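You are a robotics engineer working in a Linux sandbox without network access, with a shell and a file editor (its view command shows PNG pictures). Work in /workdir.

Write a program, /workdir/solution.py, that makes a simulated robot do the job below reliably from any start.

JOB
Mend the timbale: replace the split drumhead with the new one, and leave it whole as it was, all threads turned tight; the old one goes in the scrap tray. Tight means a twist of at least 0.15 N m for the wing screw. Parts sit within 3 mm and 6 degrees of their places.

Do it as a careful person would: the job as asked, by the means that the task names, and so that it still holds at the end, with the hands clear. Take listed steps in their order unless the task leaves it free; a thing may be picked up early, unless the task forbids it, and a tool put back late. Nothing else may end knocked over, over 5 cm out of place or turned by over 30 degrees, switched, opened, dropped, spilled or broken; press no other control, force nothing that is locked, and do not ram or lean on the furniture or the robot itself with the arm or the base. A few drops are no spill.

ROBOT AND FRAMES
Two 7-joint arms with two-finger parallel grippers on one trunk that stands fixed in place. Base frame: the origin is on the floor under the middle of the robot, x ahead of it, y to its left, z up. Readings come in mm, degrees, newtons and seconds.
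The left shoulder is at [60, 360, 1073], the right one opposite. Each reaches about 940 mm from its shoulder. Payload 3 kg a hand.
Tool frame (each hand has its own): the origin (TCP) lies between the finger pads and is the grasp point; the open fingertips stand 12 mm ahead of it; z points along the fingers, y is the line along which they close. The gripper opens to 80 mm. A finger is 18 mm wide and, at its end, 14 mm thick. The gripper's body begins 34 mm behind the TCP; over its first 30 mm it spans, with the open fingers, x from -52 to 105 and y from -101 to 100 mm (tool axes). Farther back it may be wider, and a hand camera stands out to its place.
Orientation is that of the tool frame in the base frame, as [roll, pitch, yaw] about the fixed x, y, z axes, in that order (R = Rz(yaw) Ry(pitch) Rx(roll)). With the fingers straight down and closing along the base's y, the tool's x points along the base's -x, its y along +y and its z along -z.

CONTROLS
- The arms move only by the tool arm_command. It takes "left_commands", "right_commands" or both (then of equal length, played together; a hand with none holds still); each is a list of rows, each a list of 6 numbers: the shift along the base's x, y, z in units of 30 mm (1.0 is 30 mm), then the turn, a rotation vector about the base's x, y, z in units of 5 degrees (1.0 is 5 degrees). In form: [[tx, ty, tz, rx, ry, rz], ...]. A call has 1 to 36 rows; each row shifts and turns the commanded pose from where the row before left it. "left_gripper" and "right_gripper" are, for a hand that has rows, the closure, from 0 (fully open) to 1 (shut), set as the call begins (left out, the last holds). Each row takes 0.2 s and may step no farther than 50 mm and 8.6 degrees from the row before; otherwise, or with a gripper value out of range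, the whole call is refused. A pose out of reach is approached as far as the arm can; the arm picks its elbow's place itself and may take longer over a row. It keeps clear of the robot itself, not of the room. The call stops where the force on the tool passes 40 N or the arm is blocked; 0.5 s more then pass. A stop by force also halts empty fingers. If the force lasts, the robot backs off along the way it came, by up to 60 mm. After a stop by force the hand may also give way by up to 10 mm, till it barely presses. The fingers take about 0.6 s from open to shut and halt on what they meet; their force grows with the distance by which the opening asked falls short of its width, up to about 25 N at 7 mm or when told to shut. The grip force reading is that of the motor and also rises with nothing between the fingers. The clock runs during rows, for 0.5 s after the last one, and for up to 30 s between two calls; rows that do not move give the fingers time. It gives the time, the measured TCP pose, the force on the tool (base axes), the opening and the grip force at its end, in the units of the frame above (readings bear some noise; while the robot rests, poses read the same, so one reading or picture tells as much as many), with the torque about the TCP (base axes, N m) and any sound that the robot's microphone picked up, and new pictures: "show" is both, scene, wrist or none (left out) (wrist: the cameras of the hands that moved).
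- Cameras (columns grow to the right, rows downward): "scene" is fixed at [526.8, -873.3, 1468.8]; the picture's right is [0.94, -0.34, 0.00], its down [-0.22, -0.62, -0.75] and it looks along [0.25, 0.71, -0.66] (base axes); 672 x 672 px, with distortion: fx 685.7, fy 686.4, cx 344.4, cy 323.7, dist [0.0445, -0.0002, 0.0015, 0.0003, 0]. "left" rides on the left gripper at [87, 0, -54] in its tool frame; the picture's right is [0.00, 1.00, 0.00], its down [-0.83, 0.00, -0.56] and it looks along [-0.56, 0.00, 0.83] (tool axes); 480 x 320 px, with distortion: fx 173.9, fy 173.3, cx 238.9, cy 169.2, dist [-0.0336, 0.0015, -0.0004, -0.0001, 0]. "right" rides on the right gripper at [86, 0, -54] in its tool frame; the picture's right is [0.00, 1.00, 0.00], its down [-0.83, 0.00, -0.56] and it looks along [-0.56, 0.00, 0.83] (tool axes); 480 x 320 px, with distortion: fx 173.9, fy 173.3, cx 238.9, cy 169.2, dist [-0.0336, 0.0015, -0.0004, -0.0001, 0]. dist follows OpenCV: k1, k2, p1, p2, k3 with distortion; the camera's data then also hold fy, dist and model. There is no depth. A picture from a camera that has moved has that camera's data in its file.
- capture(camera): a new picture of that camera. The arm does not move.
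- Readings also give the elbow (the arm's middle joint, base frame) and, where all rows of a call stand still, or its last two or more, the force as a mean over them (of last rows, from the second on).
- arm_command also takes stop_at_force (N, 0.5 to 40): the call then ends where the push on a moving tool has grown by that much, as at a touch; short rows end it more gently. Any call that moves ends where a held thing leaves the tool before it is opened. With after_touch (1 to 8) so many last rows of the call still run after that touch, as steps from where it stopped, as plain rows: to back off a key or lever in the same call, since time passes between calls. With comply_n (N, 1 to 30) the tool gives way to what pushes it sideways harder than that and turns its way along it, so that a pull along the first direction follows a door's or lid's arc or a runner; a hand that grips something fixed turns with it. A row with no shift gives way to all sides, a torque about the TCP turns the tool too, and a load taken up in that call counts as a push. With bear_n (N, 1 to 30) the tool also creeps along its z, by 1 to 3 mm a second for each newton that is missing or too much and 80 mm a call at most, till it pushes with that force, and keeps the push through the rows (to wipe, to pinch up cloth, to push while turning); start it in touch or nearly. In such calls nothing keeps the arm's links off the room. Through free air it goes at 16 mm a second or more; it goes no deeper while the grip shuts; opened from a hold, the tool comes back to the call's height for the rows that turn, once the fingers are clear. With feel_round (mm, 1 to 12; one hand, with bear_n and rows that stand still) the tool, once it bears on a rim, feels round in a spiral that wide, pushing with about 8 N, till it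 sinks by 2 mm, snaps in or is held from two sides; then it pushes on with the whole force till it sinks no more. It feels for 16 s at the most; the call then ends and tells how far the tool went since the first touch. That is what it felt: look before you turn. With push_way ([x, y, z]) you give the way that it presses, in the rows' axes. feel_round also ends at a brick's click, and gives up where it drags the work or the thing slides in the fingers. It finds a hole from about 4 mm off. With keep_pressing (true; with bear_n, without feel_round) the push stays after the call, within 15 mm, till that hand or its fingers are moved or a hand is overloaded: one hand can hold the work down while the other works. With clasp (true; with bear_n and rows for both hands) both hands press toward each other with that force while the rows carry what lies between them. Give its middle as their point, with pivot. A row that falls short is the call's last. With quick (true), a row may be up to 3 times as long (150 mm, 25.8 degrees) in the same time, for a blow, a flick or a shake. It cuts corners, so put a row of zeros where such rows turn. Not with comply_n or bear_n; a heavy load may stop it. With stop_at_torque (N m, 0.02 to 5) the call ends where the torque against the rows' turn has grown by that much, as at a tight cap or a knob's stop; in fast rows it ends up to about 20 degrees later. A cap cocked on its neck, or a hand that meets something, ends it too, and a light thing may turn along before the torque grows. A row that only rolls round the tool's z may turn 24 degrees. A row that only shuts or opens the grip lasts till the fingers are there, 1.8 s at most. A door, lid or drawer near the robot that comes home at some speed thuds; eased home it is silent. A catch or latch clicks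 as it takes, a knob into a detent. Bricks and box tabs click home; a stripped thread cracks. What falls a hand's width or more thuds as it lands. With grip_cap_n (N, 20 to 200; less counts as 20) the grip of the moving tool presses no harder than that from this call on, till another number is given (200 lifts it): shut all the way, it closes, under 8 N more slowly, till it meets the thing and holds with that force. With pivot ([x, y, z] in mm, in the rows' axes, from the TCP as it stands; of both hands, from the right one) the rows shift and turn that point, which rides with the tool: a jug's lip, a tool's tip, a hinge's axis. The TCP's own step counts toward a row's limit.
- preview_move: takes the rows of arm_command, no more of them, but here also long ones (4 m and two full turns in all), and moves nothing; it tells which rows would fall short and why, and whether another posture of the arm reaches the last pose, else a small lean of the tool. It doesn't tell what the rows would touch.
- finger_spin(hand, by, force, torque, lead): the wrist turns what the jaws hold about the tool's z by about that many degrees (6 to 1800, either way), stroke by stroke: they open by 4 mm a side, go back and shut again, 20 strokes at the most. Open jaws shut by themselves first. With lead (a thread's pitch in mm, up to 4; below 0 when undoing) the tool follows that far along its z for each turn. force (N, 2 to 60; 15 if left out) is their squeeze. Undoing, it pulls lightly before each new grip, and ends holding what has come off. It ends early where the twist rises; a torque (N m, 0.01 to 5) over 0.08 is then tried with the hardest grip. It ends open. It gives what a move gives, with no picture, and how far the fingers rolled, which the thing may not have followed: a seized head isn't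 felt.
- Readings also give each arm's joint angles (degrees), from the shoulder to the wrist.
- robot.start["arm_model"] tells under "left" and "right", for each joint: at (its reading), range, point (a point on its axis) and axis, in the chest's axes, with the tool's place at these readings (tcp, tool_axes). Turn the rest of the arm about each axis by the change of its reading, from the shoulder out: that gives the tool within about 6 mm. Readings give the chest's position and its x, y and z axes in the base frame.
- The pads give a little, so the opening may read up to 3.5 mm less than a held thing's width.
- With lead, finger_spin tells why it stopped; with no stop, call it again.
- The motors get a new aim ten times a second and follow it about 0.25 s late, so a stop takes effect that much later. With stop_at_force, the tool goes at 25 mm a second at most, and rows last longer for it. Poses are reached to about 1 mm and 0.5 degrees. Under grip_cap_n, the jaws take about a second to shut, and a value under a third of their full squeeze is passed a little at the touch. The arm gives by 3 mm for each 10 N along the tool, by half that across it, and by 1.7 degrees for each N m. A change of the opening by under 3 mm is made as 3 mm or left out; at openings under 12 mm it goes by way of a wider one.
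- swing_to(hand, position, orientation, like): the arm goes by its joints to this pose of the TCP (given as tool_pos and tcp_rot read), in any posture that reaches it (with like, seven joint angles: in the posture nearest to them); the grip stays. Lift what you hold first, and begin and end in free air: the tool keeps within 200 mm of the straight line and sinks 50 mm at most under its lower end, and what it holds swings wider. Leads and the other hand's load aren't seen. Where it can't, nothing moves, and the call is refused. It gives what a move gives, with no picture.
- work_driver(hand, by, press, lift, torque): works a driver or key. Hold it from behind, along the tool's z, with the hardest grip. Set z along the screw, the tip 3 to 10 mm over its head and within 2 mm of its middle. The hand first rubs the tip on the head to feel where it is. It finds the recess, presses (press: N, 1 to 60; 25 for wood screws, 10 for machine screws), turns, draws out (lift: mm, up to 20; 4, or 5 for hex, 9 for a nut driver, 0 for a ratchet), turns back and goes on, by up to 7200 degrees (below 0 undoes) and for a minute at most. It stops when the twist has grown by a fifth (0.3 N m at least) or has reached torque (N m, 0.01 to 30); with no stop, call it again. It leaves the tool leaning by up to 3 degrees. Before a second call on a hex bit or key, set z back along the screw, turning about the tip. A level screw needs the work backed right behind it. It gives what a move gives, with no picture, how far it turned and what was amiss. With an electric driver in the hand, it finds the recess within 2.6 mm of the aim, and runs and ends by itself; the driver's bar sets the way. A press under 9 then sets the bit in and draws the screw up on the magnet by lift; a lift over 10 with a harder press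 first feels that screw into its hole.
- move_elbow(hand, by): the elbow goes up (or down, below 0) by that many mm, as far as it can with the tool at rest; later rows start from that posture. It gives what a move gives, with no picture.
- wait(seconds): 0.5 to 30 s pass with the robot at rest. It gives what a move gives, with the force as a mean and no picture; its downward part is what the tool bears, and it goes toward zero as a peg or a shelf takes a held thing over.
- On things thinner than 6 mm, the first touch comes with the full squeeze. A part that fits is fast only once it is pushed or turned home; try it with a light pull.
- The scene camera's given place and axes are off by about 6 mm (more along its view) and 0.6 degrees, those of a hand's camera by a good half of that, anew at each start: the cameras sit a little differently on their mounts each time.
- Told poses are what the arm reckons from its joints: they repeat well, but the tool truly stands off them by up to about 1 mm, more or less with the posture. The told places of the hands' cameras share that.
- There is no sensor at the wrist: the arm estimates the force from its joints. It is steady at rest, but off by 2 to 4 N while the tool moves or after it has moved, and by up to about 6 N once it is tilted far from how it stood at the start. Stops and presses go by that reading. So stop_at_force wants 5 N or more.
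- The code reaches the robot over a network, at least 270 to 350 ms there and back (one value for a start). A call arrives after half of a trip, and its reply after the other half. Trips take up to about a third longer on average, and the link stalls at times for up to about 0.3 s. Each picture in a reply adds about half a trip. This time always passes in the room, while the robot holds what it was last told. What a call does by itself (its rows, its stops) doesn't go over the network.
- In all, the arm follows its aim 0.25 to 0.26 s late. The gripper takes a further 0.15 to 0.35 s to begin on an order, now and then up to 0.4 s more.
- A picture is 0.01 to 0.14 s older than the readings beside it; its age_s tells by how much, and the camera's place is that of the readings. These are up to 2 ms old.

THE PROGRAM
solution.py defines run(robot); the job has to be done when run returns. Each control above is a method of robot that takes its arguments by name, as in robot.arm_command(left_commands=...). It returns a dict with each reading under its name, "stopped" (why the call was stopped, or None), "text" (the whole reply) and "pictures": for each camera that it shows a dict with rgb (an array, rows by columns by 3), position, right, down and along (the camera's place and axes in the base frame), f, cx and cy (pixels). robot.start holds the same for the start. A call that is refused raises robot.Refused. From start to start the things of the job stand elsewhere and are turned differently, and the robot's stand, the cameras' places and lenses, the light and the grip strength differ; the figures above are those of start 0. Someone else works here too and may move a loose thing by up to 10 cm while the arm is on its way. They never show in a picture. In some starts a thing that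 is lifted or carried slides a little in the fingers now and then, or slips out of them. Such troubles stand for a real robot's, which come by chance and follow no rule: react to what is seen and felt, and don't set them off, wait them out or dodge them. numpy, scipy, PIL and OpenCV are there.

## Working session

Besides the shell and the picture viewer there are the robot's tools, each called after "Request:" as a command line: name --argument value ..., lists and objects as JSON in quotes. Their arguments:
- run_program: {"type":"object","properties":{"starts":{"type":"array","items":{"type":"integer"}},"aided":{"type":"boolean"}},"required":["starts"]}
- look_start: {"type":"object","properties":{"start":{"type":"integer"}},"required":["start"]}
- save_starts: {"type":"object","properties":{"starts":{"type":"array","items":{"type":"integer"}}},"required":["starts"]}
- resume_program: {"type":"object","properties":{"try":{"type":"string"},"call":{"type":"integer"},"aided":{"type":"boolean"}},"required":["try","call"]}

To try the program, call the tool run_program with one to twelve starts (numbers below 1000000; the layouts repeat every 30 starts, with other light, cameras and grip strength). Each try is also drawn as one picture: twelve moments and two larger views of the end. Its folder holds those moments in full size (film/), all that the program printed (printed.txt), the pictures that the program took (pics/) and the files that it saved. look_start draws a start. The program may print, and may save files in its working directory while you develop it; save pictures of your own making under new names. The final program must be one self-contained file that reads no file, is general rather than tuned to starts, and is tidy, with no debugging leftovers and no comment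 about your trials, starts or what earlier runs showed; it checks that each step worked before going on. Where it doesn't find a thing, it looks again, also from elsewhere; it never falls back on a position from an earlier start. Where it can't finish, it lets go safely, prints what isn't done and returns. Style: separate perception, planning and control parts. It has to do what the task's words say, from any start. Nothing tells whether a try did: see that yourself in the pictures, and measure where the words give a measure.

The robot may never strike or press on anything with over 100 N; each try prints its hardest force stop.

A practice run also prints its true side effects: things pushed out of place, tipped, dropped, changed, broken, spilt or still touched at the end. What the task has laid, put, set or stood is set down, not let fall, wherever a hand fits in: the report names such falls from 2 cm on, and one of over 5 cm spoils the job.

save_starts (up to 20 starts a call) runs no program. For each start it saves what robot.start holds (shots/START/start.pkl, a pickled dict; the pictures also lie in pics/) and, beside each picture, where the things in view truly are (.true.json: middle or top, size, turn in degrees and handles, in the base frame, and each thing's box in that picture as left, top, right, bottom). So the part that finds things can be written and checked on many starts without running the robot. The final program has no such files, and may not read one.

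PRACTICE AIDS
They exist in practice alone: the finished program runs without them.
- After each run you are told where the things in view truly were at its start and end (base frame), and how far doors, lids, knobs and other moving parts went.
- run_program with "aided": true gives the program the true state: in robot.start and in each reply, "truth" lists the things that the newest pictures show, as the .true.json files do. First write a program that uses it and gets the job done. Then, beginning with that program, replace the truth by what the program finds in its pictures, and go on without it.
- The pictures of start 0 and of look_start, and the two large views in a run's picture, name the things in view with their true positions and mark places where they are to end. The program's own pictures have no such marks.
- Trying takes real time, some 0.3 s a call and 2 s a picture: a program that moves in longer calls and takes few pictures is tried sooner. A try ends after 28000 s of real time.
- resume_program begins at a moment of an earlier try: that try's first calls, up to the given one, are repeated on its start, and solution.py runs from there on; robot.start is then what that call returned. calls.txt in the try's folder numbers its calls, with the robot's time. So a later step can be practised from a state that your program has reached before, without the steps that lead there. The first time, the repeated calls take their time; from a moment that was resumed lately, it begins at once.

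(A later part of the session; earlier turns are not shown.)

```bash
cd /workdir; ls; ls src dev runs | head -150; wc -l src/*; cat src/00_head.py src/05_parts.py src/10_geometry.py src/20_view.py
```

```text
dev
pics
runs
shots
solution.py
src
start0
dev:
cam.py
e1.py
e10.py
e11.py
e12.py
e13.py
e2.py
e3.py
e4.py
e5.py
e6.py
e7.py
e8.py
e9.py
k2.py
k3.py
kin.py
lib.py
mk.sh
off.py
p1.py
p10.py
p11.py
p12.py
p13.py
p14.py
p15.py
p16.py
p2.py
p3.py
p4.py
p5.py
p6.py
p7.py
p8.py
p9.py
pr.sh
tt.py
view.py

runs:
003_start0
004_start0
005_start0
006_start0
006_start3
006_start9
007_start0
007_start3
007_start9
008_start0
008_start3
009_start1
009_start10
009_start11
009_start12
009_start13
009_start2
009_start4
009_start5
009_start6
009_start7
009_start8
009_start9
010_start1
010_start13
010_start14
010_start15
010_start16
010_start17
010_start18
010_start2
010_start5
010_start6
010_start8
010_start9
011_start0
012_start0
013_start0
014_start0
015_start0
016_start0
016_start3

src:
00_head.py
05_parts.py
10_geometry.py
20_view.py
22_fit.py
24_camera.py
26_find.py
   13 src/00_head.py
   26 src/05_parts.py
   89 src/10_geometry.py
   60 src/20_view.py
  138 src/22_fit.py
   47 src/24_camera.py
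  181 src/26_find.py
  554 total
"""Replace a timbale's split drumhead with a two-armed robot.

Lengths are in mm, angles in degrees, and poses in the robot's base frame unless stated otherwise.
The file has five parts: geometry, perception, planning, control, and the job itself.
"""
import itertools
import math

import cv2
import numpy as np
from scipy import ndimage, signal
from scipy.spatial.transform import Rotation


# The parts. A head's or hoop's frame lies in the middle of its foot, the shell's in the middle of its rim,
# a wing's in the middle of its top edge, and the tray's and rack's in the middle of their tops.
HEAD_RADIUS, RING_HEIGHT = 84.0, 7.0
FILM_RADIUS, FILM_HEIGHT = 77.3, 10.7
HOOP_PROFILE = [(87.2, 0.0), (87.6, 6.0), (84.2, 20.0)]     # radius, height
HOOP_WALL, HOOP_BORE, HOOP_HEIGHT = 81.0, 80.5, 21.0
HOOP_FLAT = 9.0                                             # a flat of the wall lies this far round from mid-side
EAR_RADIUS, EAR_HEIGHT = 8.2, 7.5
SHELL_RADIUS, SHELL_HEIGHT = 76.2, 90.0
LUG_RADIUS, LUG_MOUTH, LUG_DEPTH = 6.6, 3.7, 36.0
HEAD_DEPTH, HOOP_DEPTH = 9.0, 7.0                           # how far their feet sit under the shell's rim
SCREW_BEARINGS = (45.0, 135.0, 225.0, 315.0)
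SCREW_PLACES = 70.0 * np.array([(1, 1, 0), (-1, 1, 0), (-1, -1, 0), (1, -1, 0)])
WING_OVER_HOOP, THREAD_PITCH, THREAD_LENGTH = 39.6, 0.8, 5.0
WING_CORNERS = np.array([(end * x, face * y, z) for end in (-1, 1) for face in (-1, 1) for x, y, z in (
    (13.5, 1.75, 0.0), (13.5, 2.95, -1.2), (14.7, 1.75, -1.2), (14.7, 1.75, -10.5), (13.5, 2.95, -10.5),
    (4.5, 2.35, -16.5))])
TRAY_WIDTH, TRAY_HEIGHT, TRAY_DEPTH = 200.0, 22.0, 18.0
RACK_HEIGHT, RACK_HOLES = 30.0, np.array([-75.0, -25.0, 25.0, 75.0])

# The gripper, in the tool's frame, with y counted from a pad's face.
FINGERTIP, WIDE_OPEN = 12.0, 80.0
FINGER_SECTION = [(-1, 13), (16, 13), (-1, -12), (50, -34), (20, -40)]
PAD_OUTLINE = np.array([(7.3, 2, 11.6), (7.3, 10, 11.6), (7.3, 10, -3), (-11.7, 10, -3), (-11.7, 2, -3)])


# ======================================================================================== geometry

UP = np.array([0.0, 0.0, 1.0])


def turn(vector):
    """Rotation matrix of a rotation vector given in degrees."""
    return Rotation.from_rotvec(np.radians(vector)).as_matrix()


def turn_vector(matrix):
    return np.degrees(Rotation.from_matrix(matrix).as_rotvec())


def orthonormal(matrix):
    u, _, v = np.linalg.svd(np.array(matrix, float))
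    return u @ v


def heading(angle):
    """Level unit vector at an angle from the x axis."""
    return np.array([math.cos(math.radians(angle)), math.sin(math.radians(angle)), 0.0])


def bearing(vector):
    return math.degrees(math.atan2(vector[1], vector[0]))


def wrap(angle, period=360.0, middle=0.0):
    """The angle's equivalent within half a period of the middle."""
    return (angle - middle + period / 2) % period - period / 2 + middle


def gap(a, b):
    """Level distance between two points."""
    return math.hypot(a[0] - b[0], a[1] - b[1])


def at_height(point, z):
    return np.array([point[0], point[1], z], float)


def unit(vectors):
    return vectors / np.maximum(np.linalg.norm(vectors, axis=-1, keepdims=True), 1e-9)


class Pose:
    """A rigid frame: its origin p and its axes, the columns of R."""

    def __init__(self, p, R=np.eye(3)):
        self.p, self.R = np.array(p, float), np.array(R, float)

    @classmethod
    def level(cls, p, yaw=0.0):
        return cls(p, turn(yaw * UP))

    @classmethod
    def mean(cls, poses):
        return cls(np.mean([pose.p for pose in poses], 0), orthonormal(np.mean([pose.R for pose in poses], 0)))

    def __matmul__(self, other):
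        return Pose(self.out(other.p), self.R @ other.R)

    def __add__(self, shift):
        return Pose(self.p + shift, self.R)

    def inverse(self):
        return Pose(-self.p @ self.R, self.R.T)

    def out(self, points):
        """Points of this frame in the outer frame."""
        return np.asarray(points) @ self.R.T + self.p

    def into(self, points):
        return (np.asarray(points) - self.p) @ self.R

    def nudged(self, step):
        """Shifted by step[:3] and turned by step[3:], both along its own axes."""
        return self @ Pose(step[:3], turn(step[3:]))

    @property
    def yaw(self):
        return bearing(self.R[:, 0])

    @property
    def tilt(self):
        return math.degrees(math.acos(min(1.0, abs(self.R[2, 2]))))


# ====================================================================================== perception

class View:
    """One picture of a hand camera, with the camera's pose and the pixels its own hand hides."""

    def __init__(self, picture, camera, tool, opening):
        self.camera, self.tool, self.opening = camera, tool, opening
        self.focal = np.array([picture["f"], picture.get("fy", picture["f"])], float)
        self.centre = np.array([picture["cx"], picture["cy"]], float)
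        self.lens = np.array(picture.get("dist", np.zeros(5)), float)
        rgb = np.asarray(picture["rgb"], np.float32)[..., :3] / 255
        self.lab = cv2.GaussianBlur(cv2.cvtColor(rgb, cv2.COLOR_RGB2Lab), (0, 0), 0.6)
        self.clear = self._clear_pixels()

    def project(self, points):
        local = self.camera.into(points)
        depth = np.maximum(local[..., 2], 1e-3)
        x, y = np.clip(local[..., 0] / depth, -2.5, 2.5), np.clip(local[..., 1] / depth, -2.5, 2.5)
        k1, k2, p1, p2, k3 = self.lens
        r2 = x * x + y * y
        radial = 1 + r2 * (k1 + r2 * (k2 + r2 * k3))
        u = x * radial + 2 * p1 * x * y + p2 * (r2 + 2 * x * x)
        v = y * radial + 2 * p2 * x * y + p1 * (r2 + 2 * y * y)
        return np.stack([u, v], -1) * self.focal + self.centre

    def top_view(self, level, middle, reach, step):
        """The picture redrawn on a level plane: the plane's points, their colours, and which of them show."""
        offsets = np.stack(np.meshgrid(span(reach[0], step), span(reach[1], step), [0.0], indexing="ij"), -1)
        points = at_height(middle, level) + offsets[:, :, 0]
        pixels = self.project(points)
        return points, self.sample(pixels), self.shows(pixels)

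    def darkness(self, points):
        """How black each point looks (0 to 1); a hidden point counts as half."""
        pixels = self.project(points)
        bright = np.percentile(self.lab[..., 0], 75)
        return np.where(self.shows(pixels), np.clip(3.0 - 5.0 * self.sample(pixels)[..., 0] / bright, 0, 1), 0.5)

    def sample(self, pixels):
        """Lab colours at these pixels."""
        return self._look_up(self.lab, pixels, cv2.INTER_CUBIC, cv2.BORDER_REPLICATE)

    def shows(self, pixels):
        return self._look_up(self.clear, pixels, cv2.INTER_NEAREST, cv2.BORDER_CONSTANT)[..., 0] > 0

    @staticmethod
    def _look_up(image, pixels, interpolation, border):
        grid = np.asarray(pixels, np.float32)
        flat = grid.reshape(-1, grid.shape[-2], 2)
        return cv2.remap(image, flat, None, interpolation, borderMode=border).reshape(*grid.shape[:-1], -1)

    def _clear_pixels(self):
        clear = np.zeros(self.lab.shape[:2], np.uint8)
        clear[2:int(0.9 * len(clear)), 2:-2] = 1
        for side in (-1, 1):
            corners = [(x, side * (self.opening / 2 + y), z) for x in (-11, 11) for y, z in FINGER_SECTION]
            cv2.fillConvexPoly(clear, cv2.convexHull(self.project(self.tool.out(corners)).astype(np.int32)), 0)
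        return clear
```

```bash
cd /workdir; cat src/22_fit.py src/24_camera.py
```

```text
class Edges:
    """Points on a part's edges, in its own frame, with the edges' directions.

    Where `dark` is set, the edge runs anticlockwise, as the camera sees it, round the darker side.
    """

    def __init__(self, points, directions, dark):
        self.points, self.directions = np.reshape(points, (-1, 3)), np.reshape(directions, (-1, 3))
        self.dark = np.broadcast_to(dark, len(self.points))

    def __add__(self, other):
        return Edges(np.vstack([self.points, other.points]), np.vstack([self.directions, other.directions]),
                     np.r_[self.dark, other.dark])

    def where(self, keep):
        return Edges(self.points[keep], self.directions[keep], self.dark[keep])

    @classmethod
    def line(cls, start, end, spacing, dark=False):
        run = np.subtract(end, start, dtype=float)
        count = max(1, int(np.linalg.norm(run) / spacing))
        return cls(start + np.outer((np.arange(count) + 0.5) / count, run), np.tile(run, (count, 1)), dark)

    @classmethod
    def loop(cls, corners, spacing, dark=False):
        runs = np.roll(corners, -1, 0) - corners
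        lengths = np.linalg.norm(runs, axis=1)
        ends = np.cumsum(lengths)
        marks = np.arange(spacing / 2, ends[-1], spacing)
        side = np.searchsorted(ends, marks)
        share = 1 - (ends[side] - marks) / lengths[side]
        return cls(corners[side] + share[:, None] * runs[side], runs[side], dark)

    @classmethod
    def silhouette(cls, corners, eye, spacing, dark=False):
        """The outline of the corners' convex hull as seen from the eye."""
        ahead = unit(corners.mean(0) - eye)
        across = unit(np.cross(ahead, np.eye(3)[np.argmin(np.abs(ahead))]))
        rays = corners - eye
        flat = rays @ np.c_[across, np.cross(across, ahead)] / np.maximum(rays @ ahead, 1e-3)[:, None]
        return cls.loop(corners[cv2.convexHull(flat.astype(np.float32), returnPoints=False)[:, 0]], spacing, dark)


def circle(radius, z, count=72):
    """Corners of a level circle, anticlockwise from above."""
    angles = np.arange(count) * 2 * np.pi / count
    return np.c_[radius * np.cos(angles), radius * np.sin(angles), np.full(count, z)]


def edge_normals(view, edges, pose):
    """The edge points' pixels, and the unit normals there, pointing away from the darker side."""
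    pixels = view.project(pose.out(edges.points))
    along = unit(view.project(pose.out(edges.points + 0.1 * unit(edges.directions))) - pixels)
    return pixels, along[:, ::-1] * [-1, 1]


def contrast_of(step, dark):
    """The strength of steps in Lab colour; across a dark edge only a rise in lightness counts."""
    return np.where(dark, 0.4 * np.maximum(step[..., 0], 0), np.linalg.norm(step * [1.0, 1.5, 1.5], axis=-1))


def distinctness(contrast):
    return contrast ** 2 / (contrast ** 2 + 5.0 ** 2)


def match_edges(view, edges, pose, reach, masked):
    """Look for each model edge in the picture, about `reach` pixels to either side of where it should be.

    Returns the points in view, their normals in the picture, how far along these the edge lies,
    and how distinct it is (0 to 1).
    """
    pixels, normals = edge_normals(view, edges, pose)
    if masked:
        keep = view.shows(pixels)
        edges, pixels, normals = edges.where(keep), pixels[keep], normals[keep]
    if not len(pixels):
        return edges.points, normals, np.zeros(0), np.zeros(0)
    steps = span(2.5 * reach + 2, 0.5)
    probes = pixels[:, None] + steps[:, None] * normals[:, None]
    along = normals[:, None, ::-1] * [1, -1]
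    profile = sum(view.sample(probes + side * along) for side in (-0.8, 0.0, 0.8)) / 3
    contrast = contrast_of(profile[:, 2:] - profile[:, :-2], edges.dark[:, None])
    before, middle, after = contrast[:, :-2], contrast[:, 1:-1], contrast[:, 2:]
    place = steps[2:-2] + 0.25 * (before - after) / np.minimum(before - 2 * middle + after, -1e-6)
    distinct = np.where((middle >= before) & (middle > after), distinctness(middle), 0)
    best = np.arange(len(pixels)), np.argmax(distinct * np.exp(-0.5 * (steps[2:-2] / reach) ** 2), axis=1)
    return edges.points, normals, np.where(distinct[best] > 0, place[best], 0), distinct[best]


def fit_outline(views, outline, guess, spread, reach=3.0, masked=True):
    """Move a part from a guessed pose until its outline lies on the edges in the pictures.

    outline(eye) gives the Edges seen from a point of the part's frame. spread says how far the guess may be
    off along and about the part's axes. Returns the pose and the share of the outline that was found.
    """
    spread = np.maximum(spread, 1e-3)
    step, support = np.zeros(6), 0.0
    for width in np.r_[np.repeat(np.geomspace(reach, 1.0, 4), 3), 1.0, 1.0]:
        pose = guess.nudged(step)
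        nudged = [guess.nudged(step + 0.01 * axis) for axis in np.eye(6)]
        normal_matrix, pull, found = np.diag(spread ** -2.0), -step / spread ** 2, []
        for view in views:
            points, normals, offset, distinct = match_edges(view, outline(pose.into(view.camera.p)), pose, width, masked)
            pixels = view.project(pose.out(points))
            slopes = np.array([np.sum((view.project(n.out(points)) - pixels) * normals, 1) / 0.01 for n in nudged])
            weight = distinct / (1 + (offset / (0.7 * width)) ** 2) ** 2 / width
            normal_matrix = normal_matrix + (slopes * weight) @ slopes.T
            pull = pull + (slopes * weight) @ offset
            found.append(distinct * np.exp(-0.5 * offset ** 2))
        step = step + np.linalg.solve(normal_matrix, pull)
        found = np.concatenate(found)
        support = found.sum() / max(len(found), 12)
    return guess.nudged(step), support


def span(reach, step):
    return np.arange(-(reach // step), reach // step + 1) * step


def trial_points(points, xs, ys, zs, yaws):
    """Every combination of these shifts and turns as a step for Pose.nudged, and the points moved by each."""
    steps = np.array(list(itertools.product(xs, ys, zs, [0], [0], yaws)), float)
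    return steps, np.einsum("kij,nj->kni", turn(steps[:, 3:]), points) + steps[:, None, :3]


def search_outline(views, outline, guess, xs, ys, zs=(0,), yaws=(0,)):
    """The best of these shifts and turns of a guessed pose, as a start for fit_outline."""
    score = 0.0
    for view in views:
        edges = outline(guess.into(view.camera.p))
        normals = edge_normals(view, edges, guess)[1]
        steps, points = trial_points(edges.points, xs, ys, zs, yaws)
        pixels = view.project(guess.out(points))
        contrast = contrast_of(view.sample(pixels + normals) - view.sample(pixels - normals), edges.dark)
        score = score + np.where(view.shows(pixels), distinctness(contrast / 3), 0.2).sum(1)
    return guess.nudged(steps[np.argmax(score)])


def pad_edges(opening):
    """The edges of the two black finger pads that stand out clearly, in the tool's frame."""
    lines = []
    for side in (-1, 1):
        corners = (PAD_OUTLINE + [0, opening / 2, 0]) * [1, side, 1]
        for start, end in zip(corners, corners[1:]):
            start, end = (start, end)[::-side]
            lines.append(Edges.line(start + 0.15 * (end - start), end + 0.15 * (start - end), 1.0, dark=True))
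    return sum(lines[1:], lines[0])


def camera_mount(view):
    """The camera's true pose on its hand, from where the finger pads show; None if they are not clear."""
    eye = view.tool.into(view.camera.p)
    edges = pad_edges(view.opening)
    edges.points = edges.points - eye
    told = view.tool @ Pose(eye)
    normals = edge_normals(view, edges, told)[1]
    steps, points = trial_points(edges.points, span(12, 1), span(8, 1), span(12, 1), [0])
    pixels = view.project(told.out(points))
    outside, inside = view.sample(pixels + 1.5 * normals)[..., 0], view.sample(pixels - 1.5 * normals)[..., 0]
    score = np.clip(outside - inside, -5, 20) - 0.3 * np.maximum(inside - 25, 0)
    guess = told.nudged(steps[np.argmax(score.mean(1))])
    pose, support = fit_outline([view], lambda _: edges, guess, [3, 3, 3, 0.1, 0.1, 0.1], reach=2, masked=False)
    return Pose(eye) @ pose.inverse() @ view.camera if support > 0.35 else None


class HandCamera:
    """Turns a hand camera's pictures into views, and learns from the first few how it sits on its mount."""

    def __init__(self):
        self.told_mounts, self.seen_mounts = [], []

    def view(self, picture, tool, opening):
        told = Pose(picture["position"], orthonormal(np.transpose([picture[k] for k in ("right", "down", "along")])))
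        self.told_mounts.append(tool.inverse() @ told)
        tool = told @ Pose.mean(self.told_mounts).inverse()
        if len(self.seen_mounts) < 5 and opening > 75:
            mount = camera_mount(View(picture, told, tool, opening))
            if mount is not None:
                self.seen_mounts.append(mount)
        if not self.seen_mounts:
            return View(picture, told, tool, opening)
        middle = np.median([mount.p for mount in self.seen_mounts], 0)
        return View(picture, tool @ Pose(middle, Pose.mean(self.told_mounts).R), tool, opening)
```

```bash
cd /workdir; cat src/26_find.py
```

```text
def head_outline(eye):
    corners = np.vstack([circle(HEAD_RADIUS, 0), circle(HEAD_RADIUS, RING_HEIGHT), circle(FILM_RADIUS, FILM_HEIGHT)])
    return Edges.silhouette(corners, eye, 4.0) + Edges.loop(circle(FILM_RADIUS, FILM_HEIGHT), 6.0)


def hoop_outline(eye):
    corners = np.vstack([circle(radius, z) for radius, z in HOOP_PROFILE])
    return Edges.silhouette(corners, eye, 4.0) + Edges.loop(circle(HOOP_BORE, HOOP_HEIGHT), 6.0)


def outer_arcs(radius, z, share):
    """The outward parts of four small circles round the screws' places."""
    arcs = []
    for place in SCREW_PLACES:
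        edges = Edges.loop(circle(radius, z, 24) + place, 1.5)
        arcs.append(edges.where((edges.points - place) @ unit(place) > radius * math.cos(math.pi * share)))
    return sum(arcs[1:], arcs[0])


def ear_outline(_):
    return outer_arcs(EAR_RADIUS, EAR_HEIGHT, 0.6)


def lug_outline(eye):
    """The lugs' tops, as far as a head on the shell would not hide them."""
    edges = outer_arcs(LUG_RADIUS, -LUG_DEPTH, 0.75) + outer_arcs(LUG_MOUTH, -LUG_DEPTH, 1.0)
    passing = edges.points + (eye - edges.points) * (LUG_DEPTH - 2) / (eye[2] + LUG_DEPTH)
    return edges.where(np.hypot(passing[:, 0], passing[:, 1]) > HEAD_RADIUS + 1)


def rim_outline(_):
    return Edges.loop(circle(SHELL_RADIUS, -0.5), 4.0)


def wing_outline(eye):
    return Edges.silhouette(WING_CORNERS, eye, 1.2, dark=True)


def find_discs(view, level):
    """Rough poses of level round things of a head's size, best first; `level` is any height near theirs."""
    step = 2.5
    points, lab, shown = view.top_view(level, view.tool.p + 80 * view.tool.R[:, 0], (480, 480), step)
    lab = cv2.GaussianBlur(lab * np.float32([1.0, 1.5, 1.5]), (0, 0), 0.8)
    slope = np.gradient(lab, axis=0) + 1j * np.gradient(lab, axis=1)
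    doubled = np.sum(slope ** 2, axis=-1) * ndimage.binary_erosion(shown)
    doubled = doubled / (np.abs(doubled) + 9.0)
    offsets = span(130, step)[:, None] + 1j * span(130, step)
    radii = np.arange(60.0, 125.0, step)
    votes = []
    for radius in radii:
        ring = np.exp(-0.5 * ((np.abs(offsets) - radius) / step) ** 2)
        votes.append(signal.fftconvolve(doubled, ring * np.exp(-2j * np.angle(offsets)) / ring.sum(), "same").real)
    best, size = np.max(votes, 0), radii[np.argmax(votes, 0)]
    peaks = np.argwhere((best == ndimage.maximum_filter(best, 21)) & (best > 0.15))
    peaks = sorted(map(tuple, peaks), key=lambda peak: -best[peak])[:5]
    return [Pose(view.camera.p + (points[peak] - view.camera.p) * 81.0 / size[peak]) for peak in peaks]


def fit_round(views, outline, guess, slack, tilt):
    """Fit a round part that lies within `slack` of a guess; returns its pose and the share of it found."""
    step = max(1.5, slack / 7)
    start = search_outline(views, outline, guess, span(slack, step), span(slack, step), span(slack, 2 * step))
    return fit_outline(views, outline, start, [4, 4, 4, tilt, tilt, 0])


def is_split(views, head):
    """Whether a head's film shows a black tear."""
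    film = head.out(np.vstack([circle(radius, FILM_HEIGHT, 4 * radius) for radius in range(4, 50, 3)]))
    return np.median([np.mean(view.darkness(film) > 0.75) for view in views]) > 0.01


def locate_head(views, guess, slack=8.0):
    pose, support = fit_round(views, head_outline, guess, slack, tilt=3.0)
    return pose if support > 0.42 else None


def turn_to_wings(views, hoop):
    """The hoop turned by the least that brings the screws' places onto the wings, and how black these show."""
    wings = np.vstack([SCREW_PLACES + (WING_OVER_HOOP + rise) * UP for rise in (-7, -3, 1)])
    steps, points = trial_points(wings, [0], [0], [0], np.arange(-45, 45))
    dark = np.mean([view.darkness(hoop.out(points)) for view in views], (0, 2))
    dark = ndimage.gaussian_filter1d(dark, 3, mode="wrap")
    return hoop.nudged(steps[np.argmax(dark)]), np.ptp(dark)


def locate_hoop(views, guess, slack=8.0):
    pose, support = fit_round(views, hoop_outline, guess, slack, tilt=2.0)
    pose, wings = turn_to_wings(views, pose)
    if support < 0.4 or wings < 0.2:
        return None
    pose = search_outline(views, ear_outline, pose, [0], [0], [0], span(4, 0.5))
    return fit_outline(views, lambda eye: hoop_outline(eye) + ear_outline(eye), pose, [2, 2, 2, 2, 2, 2], 1.5)[0]


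def locate_wing(views, guess, slack=6.0):
    """A wing's pose, its x along the wing, from views on different sides of it."""
    inside = np.array([(x, y, z) for x in (-13, -8, 0, 8, 13) for y in (-1.8, 1.8) for z in (-1.5, -9)])
    steps, points = trial_points(inside, span(slack, 1.5), span(slack, 1.5), span(9, 3), np.arange(0, 180, 10))
    dark = np.mean([view.darkness(Pose(guess).out(points)) for view in views], (0, 2))
    start = Pose(guess).nudged(steps[np.argmax(dark - 0.002 * np.linalg.norm(steps[:, :3], axis=1))])
    pose, support = fit_outline(views, wing_outline, start, [3, 3, 3, 1.5, 1.5, 10])
    return pose if support > 0.22 else None


def locate_lugs(views, guess):
    """The shell's pose from its lugs, with or without a head on it."""
    start = search_outline(views, lug_outline, guess, span(5, 1), span(5, 1), [0], span(10, 0.5))
    pose, support = fit_outline(views, lug_outline, start, [2, 2, 0.5, 0, 0, 2], reach=1.5)
    return pose if support > 0.35 else None


def locate_bare_shell(views, guess, slack=12.0):
    pose, support = fit_round(views, rim_outline, guess, slack, tilt=0.0)
    return locate_lugs(views, pose) if support > 0.4 else None


def find_hoop(views, level):
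    """The hoop, anywhere in the views: a disc of its size with four black wings round it."""
    rated = []
    for view in views:
        for disc, scale in itertools.product(find_discs(view, level), np.arange(0.84, 1.1, 0.04)):
            guess = Pose(view.camera.p + (disc.p - view.camera.p) * scale - 12 * UP)
            guess = search_outline([view], hoop_outline, guess, span(12, 3), span(12, 3))
            pose, support = fit_outline(views, hoop_outline, guess, [4, 4, 4, 0, 0, 0], reach=1.5)
            rated.append((support + turn_to_wings(views, pose)[1], pose))
    return locate_hoop(views, max(rated, key=lambda entry: entry[0])[1], 3.0) if rated else None


def find_head(views, level, split):
    for view in views:
        for disc in find_discs(view, level):
            head = locate_head([view], disc + -8 * UP, 14.0)
            if head is not None and is_split([view], head) == split:
                return head
    return None


def find_tray(views, board):
    """The red square tray that stands on the board."""
    for view in views:
        points, lab, shown = view.top_view(board + TRAY_HEIGHT, view.tool.p, (480, 480), 2.0)
        red = ndimage.binary_opening(shown & (lab[..., 1] > 22) & (lab[..., 1] > 0.95 * lab[..., 2]), iterations=2)
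        labels, count = ndimage.label(red)
        for label in range(1, count + 1):
            middle, sides, yaw = cv2.minAreaRect(points[labels == label][:, :2].astype(np.float32))
            if np.all(np.abs(np.array(sides) - TRAY_WIDTH - 5) < 22):
                guess = Pose.level(at_height(middle, board + TRAY_HEIGHT), wrap(yaw, 90))
                return fit_outline([view], tray_outline, guess, [6, 6, 0, 0, 0, 3], reach=5)[0]
    return None


def tray_outline(eye):
    corners = [(x * half, y * half, z) for x in (-1, 1) for y in (-1, 1)
               for half, z in ((TRAY_WIDTH / 2, 0), (TRAY_WIDTH / 2 - 2, -TRAY_HEIGHT))]
    return Edges.silhouette(np.array(corners), eye, 6.0)


def find_rack(views, board):
    """The rack, by its row of four holes; its x points across it, away from the robot."""
    for view in views:
        points, lab, shown = view.top_view(board + RACK_HEIGHT, view.tool.p, (300, 300), 1.0)
        light = lab[..., 0]
        surround = ndimage.grey_closing(light, size=(1, 11))
        surround = np.minimum(surround, ndimage.grey_closing(light, size=(11, 1)))
        hole = cv2.GaussianBlur((surround - light) / (surround + 20) * shown, (0, 0), 1.5)
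        peaks = np.argwhere((hole == ndimage.maximum_filter(hole, 9)) & (hole > 0.08))
        spots = np.array([points[tuple(peak)] for peak in sorted(peaks, key=lambda peak: -hole[tuple(peak)])[:150]])
        rows = []
        for first, last in itertools.combinations(spots, 2):
            if abs(gap(first, last) - np.ptp(RACK_HOLES)) < 5:
                middle, along = (first + last) / 2, unit(last - first)
                inner = middle + np.outer(RACK_HOLES[1:3], along)
                miss = np.linalg.norm(spots[:, None] - inner, axis=-1).min(0).max()
                between = view.sample(view.project(middle + np.outer([-60, -50, -40, -10, 0, 10, 40, 50, 60], along)))
                if miss < 2.5 and between[:, 1:].std(0).max() < 5 and between[:, 2].mean() > 8:
                    rows.append((miss, Pose.level(middle, wrap(bearing(along) + 90, 180))))
        if rows:
            return min(rows, key=lambda row: row[0])[1]
    return None
```

```bash
cd /workdir; cut -c1-260 dev/lib.py; cat dev/off.py; cat dev/mk.sh
```

```text
import numpy as np, pickle, math, time
from scipy.spatial.transform import Rotation as Rot

def rpy2R(rpy): return Rot.from_euler('xyz', rpy, degrees=True).as_matrix()
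def R2rpy(R): return Rot.from_matrix(R).as_euler('xyz', degrees=True)
def Rz(a): return Rot.from_euler('z', a, degrees=True).as_matrix()
def Ry(a): return Rot.from_euler('y', a, degrees=True).as_matrix()
def Rx(a): return Rot.from_euler('x', a, degrees=True).as_matrix()
DOWN = np.diag([-1.0, 1.0, -1.0])
def down(yaw=0): return Rz(yaw) @ DOWN

class Dev:
    def __init__(s, robot):
        s.r = robot; s.st = dict(robot.start); s.n = 0; s.log = []; s.txt = ''
    def upd(s, rep):
        if 'pictures' not in rep or not rep['pictures']: s.txt = rep.get('text', '')
        for k, v in rep.items():
            if k != 'pictures': s.st[k] = v
        return rep
    def pos(s, h): return np.array(s.st[h + '_tool_pos'], float)
    def R(s, h): return rpy2R(s.st[h + '_tcp_rot'])
    def brief(s, h, tag=''):
        st = s.st
        print(f"[{tag}] t={st['time']} {h} p={st[h+'_tool_pos']} rot={st[h+'_tcp_rot']} F={st[h+'_wrist_force']} T={st[h+'_torque']} open={st[h+'_opening']} g={st[h+'_gripper_force']} q={st[h+'_joint angles']} stop={st.get('stopped')}", flush=True)
    def rows(s, p0, R0, p1, R1, step=40.0, astep=7.0):
        dp = np.asarray(p1, float) - p0
        rv = np.degrees(Rot.from_matrix(R1 @ R0.T).as_rotvec())
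        n = max(1, int(math.ceil(max(np.linalg.norm(dp) / step, np.linalg.norm(rv) / astep))))
        return [list(map(float, np.r_[dp / n / 30, rv / n / 5]))] * n
    def cmd(s, h, rows, grip=None, **kw):
        rep = None
        for i in range(0, len(rows), 36):
            a = {h + '_commands': rows[i:i + 36]}
            if grip is not None: a[h + '_gripper'] = float(grip)
            rep = s.upd(s.r.arm_command(**a, **kw))
            if rep['stopped']: break
        return rep
    def move(s, h, p=None, R=None, step=40.0, astep=7.0, grip=None, **kw):
        p = s.pos(h) if p is None else p
        R = s.R(h) if R is None else R
        return s.cmd(h, s.rows(s.pos(h), s.R(h), p, R, step, astep), grip, **kw)
    def path(s, h, wps, step=40.0, astep=7.0, grip=None, **kw):
        p, R = s.pos(h), s.R(h); rows = []
        for q, Q in wps:
            q = np.asarray(q, float); rows += s.rows(p, R, q, Q, step, astep); p, R = q, Q
        return s.cmd(h, rows, grip, **kw)
    def grip(s, h, opening, **kw):
        return s.cmd(h, [[0.0] * 6], 1 - opening / 80.0, **kw)
    def snap(s, cam, name):
        keep = s.st.get('stopped'); rep = s.upd(s.r.capture(camera=cam)); s.st['stopped'] = keep
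        d = {k: v for k, v in s.st.items() if k not in ('arm_model',)}
        d['pictures'] = rep['pictures']
        pickle.dump(d, open(f'{name}.pkl', 'wb'))
        return rep
    def thing(s, name):
        return [t for t in s.st['truth'] if t['name'] == name] if isinstance(s.st['truth'], list) else [t for t in s.st['truth']['things'] if t['name'] == name]

def side(head, tilt, cam=1):
    h, t = np.radians(head), np.radians(tilt)
    z = np.array([np.cos(h) * np.cos(t), np.sin(h) * np.cos(t), -np.sin(t)]); x = cam * np.array([-np.sin(h), np.cos(h), 0])
    return np.c_[x, np.cross(z, x), z]

def rimpose(A, head, tilt, a, g, m, cam):
    """TCP pose with edge A a mm behind the tips and m mm above the lower pad; opening g"""
    R = side(head, tilt, cam); z = R[:, 2]; up = R[:, 1] * np.sign(R[2, 1])
    return np.asarray(A, float) + (a - 12) * z + (g / 2 - m) * up, R

def tr(d, *names):
    for n in names:
        for t in d.thing(n): print('   ', n, t.get('centre'), 'yaw', t.get('yaw'), 'tilt', t.get('tilt'), t.get('foot_top_z'))

HOME = {'left': [450, 420, 1050], 'right': [450, -420, 1050]}
SH = {'left': np.array([60, 360.]), 'right': np.array([60, -360.])}
SG = {'left': 1, 'right': -1}
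Z6 = [0.0] * 6
def q7(d, h): return d.st[h + '_joint angles'][6]
def yaw_of(d, h):
    x = d.R(h)[:, 0]; y = math.degrees(math.atan2(-x[1], -x[0])); guess = SG[h] * (q7(d, h) - 20)
    return y + 360 * round((guess - y) / 360)
def roll_rows(a, dz=0.0, step=23.0):
    n = max(1, int(math.ceil(abs(a) / step)))
    return [[0, 0, dz / n / 30, 0, 0, a / n / 5]] * n
def goyaw(d, h, pts, yaw, step=40, **kw):
    y0 = yaw_of(d, h); n = max(1, int(abs(yaw - y0) // 80) + 1); p0 = d.pos(h); p = np.array(pts[0], float)
    wps = [(p0 + (p - p0) * (i + 1) / n, down(y0 + (yaw - y0) * (i + 1) / n)) for i in range(n)] + [(q, down(yaw)) for q in pts[1:]]
    return d.path(h, wps, step=step, **kw)
def short(d, h, tag):
    s = d.st
    print(f"[{tag}] t={s['time']} p={s[h+'_tool_pos']} r={s[h+'_tcp_rot']} F={s[h+'_wrist_force']} Tz={s[h+'_torque'][2]} o={s[h+'_opening']} q7={q7(d,h)} q3={s[h+'_joint angles'][2]} {str(s.get('stopped'))[:60] if s.get('stopped') else ''}", flush=True)
def rot(ax, a):
    x,y,z=ax; c,s=np.cos(a),np.sin(a); K=np.array([[0,-z,y],[z,0,-x],[-y,x,0]])
    return np.eye(3)+s*K+(1-c)*K@K
class Arm:
    def __init__(s, st, h):
        m=st['arm_model'][h]; ch=np.array(st['chest position'])
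        s.at=np.array(m['at']); s.rng=np.array(m['range']); s.pt=np.array(m['point'])+ch
        s.ax=np.array(m['axis']); s.ax/=np.linalg.norm(s.ax,axis=1)[:,None]
        s.tcp=np.array(m['tcp'])+ch; u,_,v=np.linalg.svd(np.array(m['tool_axes']).T); s.R0=u@v
    def fk(s,q):
        R=np.eye(3); t=np.zeros(3); P=[];A=[]
        for i in range(7):
            P.append(R@s.pt[i]+t); A.append(R@s.ax[i])
            Q=rot(s.ax[i],np.radians(q[i]-s.at[i])); t=R@(s.pt[i]-Q@s.pt[i])+t; R=R@Q
        return R@s.tcp+t,R@s.R0,np.array(P),np.array(A)
    def ik(s,p,R,q0,it=150,center=0.0):
        q=np.array(q0,float); mid=s.rng.mean(1); half=(s.rng[:,1]-s.rng[:,0])/2
        for k in range(it):
            x,X,P,A=s.fk(q)
            e=np.r_[(p-x)/300,Rot.from_matrix(R@X.T).as_rotvec()]
            J=np.vstack([np.cross(A,x-P).T/300,A.T])
            Ji=J.T@np.linalg.inv(J@J.T+1e-3*np.eye(6))
            dq=Ji@e
            if center and k<it-20: dq+=(np.eye(7)-np.linalg.pinv(J)@J)@(-center*((q-mid)/half)**3)
            elif np.linalg.norm(e)<1e-4: break
            dq*=min(1,0.3/max(1e-9,np.abs(dq).max()))
            q=np.clip(q+np.degrees(dq),s.rng[:,0]+3,s.rng[:,1]-3)
        x,X,P,A=s.fk(q)
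        return q,np.linalg.norm(p-x),np.degrees(Rot.from_matrix(R@X.T).magnitude()),P

def natural(d, h, p, yaw):
    az = math.degrees(math.atan2(p[1] - SH[h][1], p[0] - SH[h][0]))
    return [-SG[h] * az, 25, 0, 105, 0, 50, SG[h] * (yaw - az)]
def swing(d, h, p, R, seed):
    if not hasattr(d, 'arm'): d.arm = {k: Arm(d.r.start if 'arm_model' in d.r.start else AM, k) for k in ('left', 'right')}
    q, e, a, P = d.arm[h].ik(np.array(p, float), R, seed)
    try:
        d.upd(d.r.swing_to(hand=h, position=[float(v) for v in p], orientation=[float(v) for v in R2rpy(R)], like=[float(v) for v in q]))
    except d.r.Refused as ex:
        print('swing refused', ex, q, e); return False
    print('swing', h, np.round(q), round(e, 1), d.st[h + '_joint angles'], d.st['time'])
    return True
def swing_down(d, h, p, yaw=0): return swing(d, h, p, down(yaw), natural(d, h, p, yaw))

import builtins
_LOG = open("log.txt", "w") if __name__ != "lib" else __import__("sys").stdout
def print(*a, **k):
    k.pop('flush', None); builtins.print(*a, file=_LOG, flush=True, **k)
def U(hd): return np.array([math.cos(math.radians(hd)), math.sin(math.radians(hd)), 0])
def held(d, h, name, tag):
    d.snap(h, tag); T = d.thing(name)
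    if not T: print(tag, 'not seen', d.st[h + '_opening']); return
    c = (np.array(T[0]['centre']) - d.pos(h)) @ d.R(h)
    print(f"<{tag}> t={d.st['time']} o={d.st[h+'_opening']} g={d.st[h+'_gripper_force']} intool={c.round()} tilt={T[0]['tilt']} yaw={T[0]['yaw']} c={T[0]['centre']}", d.st.get('stopped') or '')

AM = {'arm_model': {'left': {'at': [17.35, -5.94, 4.88, 118.26, 0.55, 67.65, 21.91], 'range': [[-164.0, 164.0], [-99.0, 99.0], [-164.0, 164.0], [6.0, 174.0], [-164.0, 164.0], [-33.0, 179.0], [-209.0, 119.0]], 'point': [[60.0, 360.0, 0.0], [60.0, 360.0, 0.0], [

def arc(A0, u, ang, L=160):
    return A0 + [0, 0, L*math.sin(math.radians(ang))] + u*L*(1-math.cos(math.radians(ang)))
SIDE_SEED = [-13, 58, 20, 85, 68, 60, -40]
import pickle, glob, sys, os, time
import numpy as np
from PIL import Image
src = ''.join(open(f).read() for f in sorted(glob.glob('/workdir/src/*.py')))
exec(compile(src, 'src', 'exec'), globals())
def rd(f): return pickle.load(open(f, 'rb'))
def tool_of(d, h): return Pose(d[h+'_tool_pos'], Rotation.from_euler('xyz', d[h+'_tcp_rot'], degrees=True).as_matrix())
def mkview(f, cams=None, h=None):
    d = rd(f); h = h or list(d['pictures'])[0]
    v = (cams[h] if cams else HandCamera()).view(d['pictures'][h], tool_of(d, h), d[h+'_opening']); v.rgb = d['pictures'][h]['rgb']; v.d = d; v.h = h
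    return v
def cams_for(run):
    s = int(run.split('start')[-1]); C = {h: HandCamera() for h in ('left', 'right')}
    for h in C: mkview(f'/workdir/shots/{s%30}/start.pkl', C, h) if s < 30 else None
    for f in sorted(glob.glob(f'{run}/*.pkl'))[:24]:
        d = rd(f)
        if 'pictures' in d and list(d['pictures'])[0] in C: mkview(f, C)
    return C
def truth(v, name): return [t for t in v.d.get('truth', []) if t['name'] == name]
def tile(v, pts, k=4, box=None, margin=12, size=None, extra=None):
    uv = v.project(pts) if len(pts) and np.shape(pts)[-1] == 3 else np.array(pts)
    if box is None:
        lo = np.maximum(0, uv.min(0) - margin).astype(int); hi = np.minimum([480, 320], uv.max(0) + margin).astype(int)
        if size: c = (lo + hi)//2; lo = np.clip(c - size//2, 0, [480 - size, 320 - size]); hi = lo + size
    else: lo, hi = np.array(box[:2]), np.array(box[2:])
    im = cv2.resize(v.rgb[lo[1]:hi[1], lo[0]:hi[0]], None, fx=k, fy=k, interpolation=cv2.INTER_CUBIC)
    for P, col in ((uv, (0, 255, 0)), (extra, (255, 0, 255))):
        if P is None: continue
        if np.shape(P)[-1] == 3: P = v.project(P)
        for u in (P - lo + .5)*k:
            if np.all(np.abs(u) < 5000): cv2.circle(im, (int(u[0]), int(u[1])), 1, col, -1)
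    return im
def sheet(tiles, cols, out='/tmp/a.png'):
    w = max(t.shape[1] for t in tiles); h = max(t.shape[0] for t in tiles); W = np.zeros((h*((len(tiles)+cols-1)//cols), w*cols, 3), np.uint8)
    for i, t in enumerate(tiles): W[i//cols*h:i//cols*h+t.shape[0], i%cols*w:i%cols*w+t.shape[1]] = t
    Image.fromarray(W).save(out)
np.set_printoptions(precision=2, suppress=True, linewidth=200)
#!/bin/bash
cd /workdir/dev; cat lib.py "$@" > /workdir/solution.py
```

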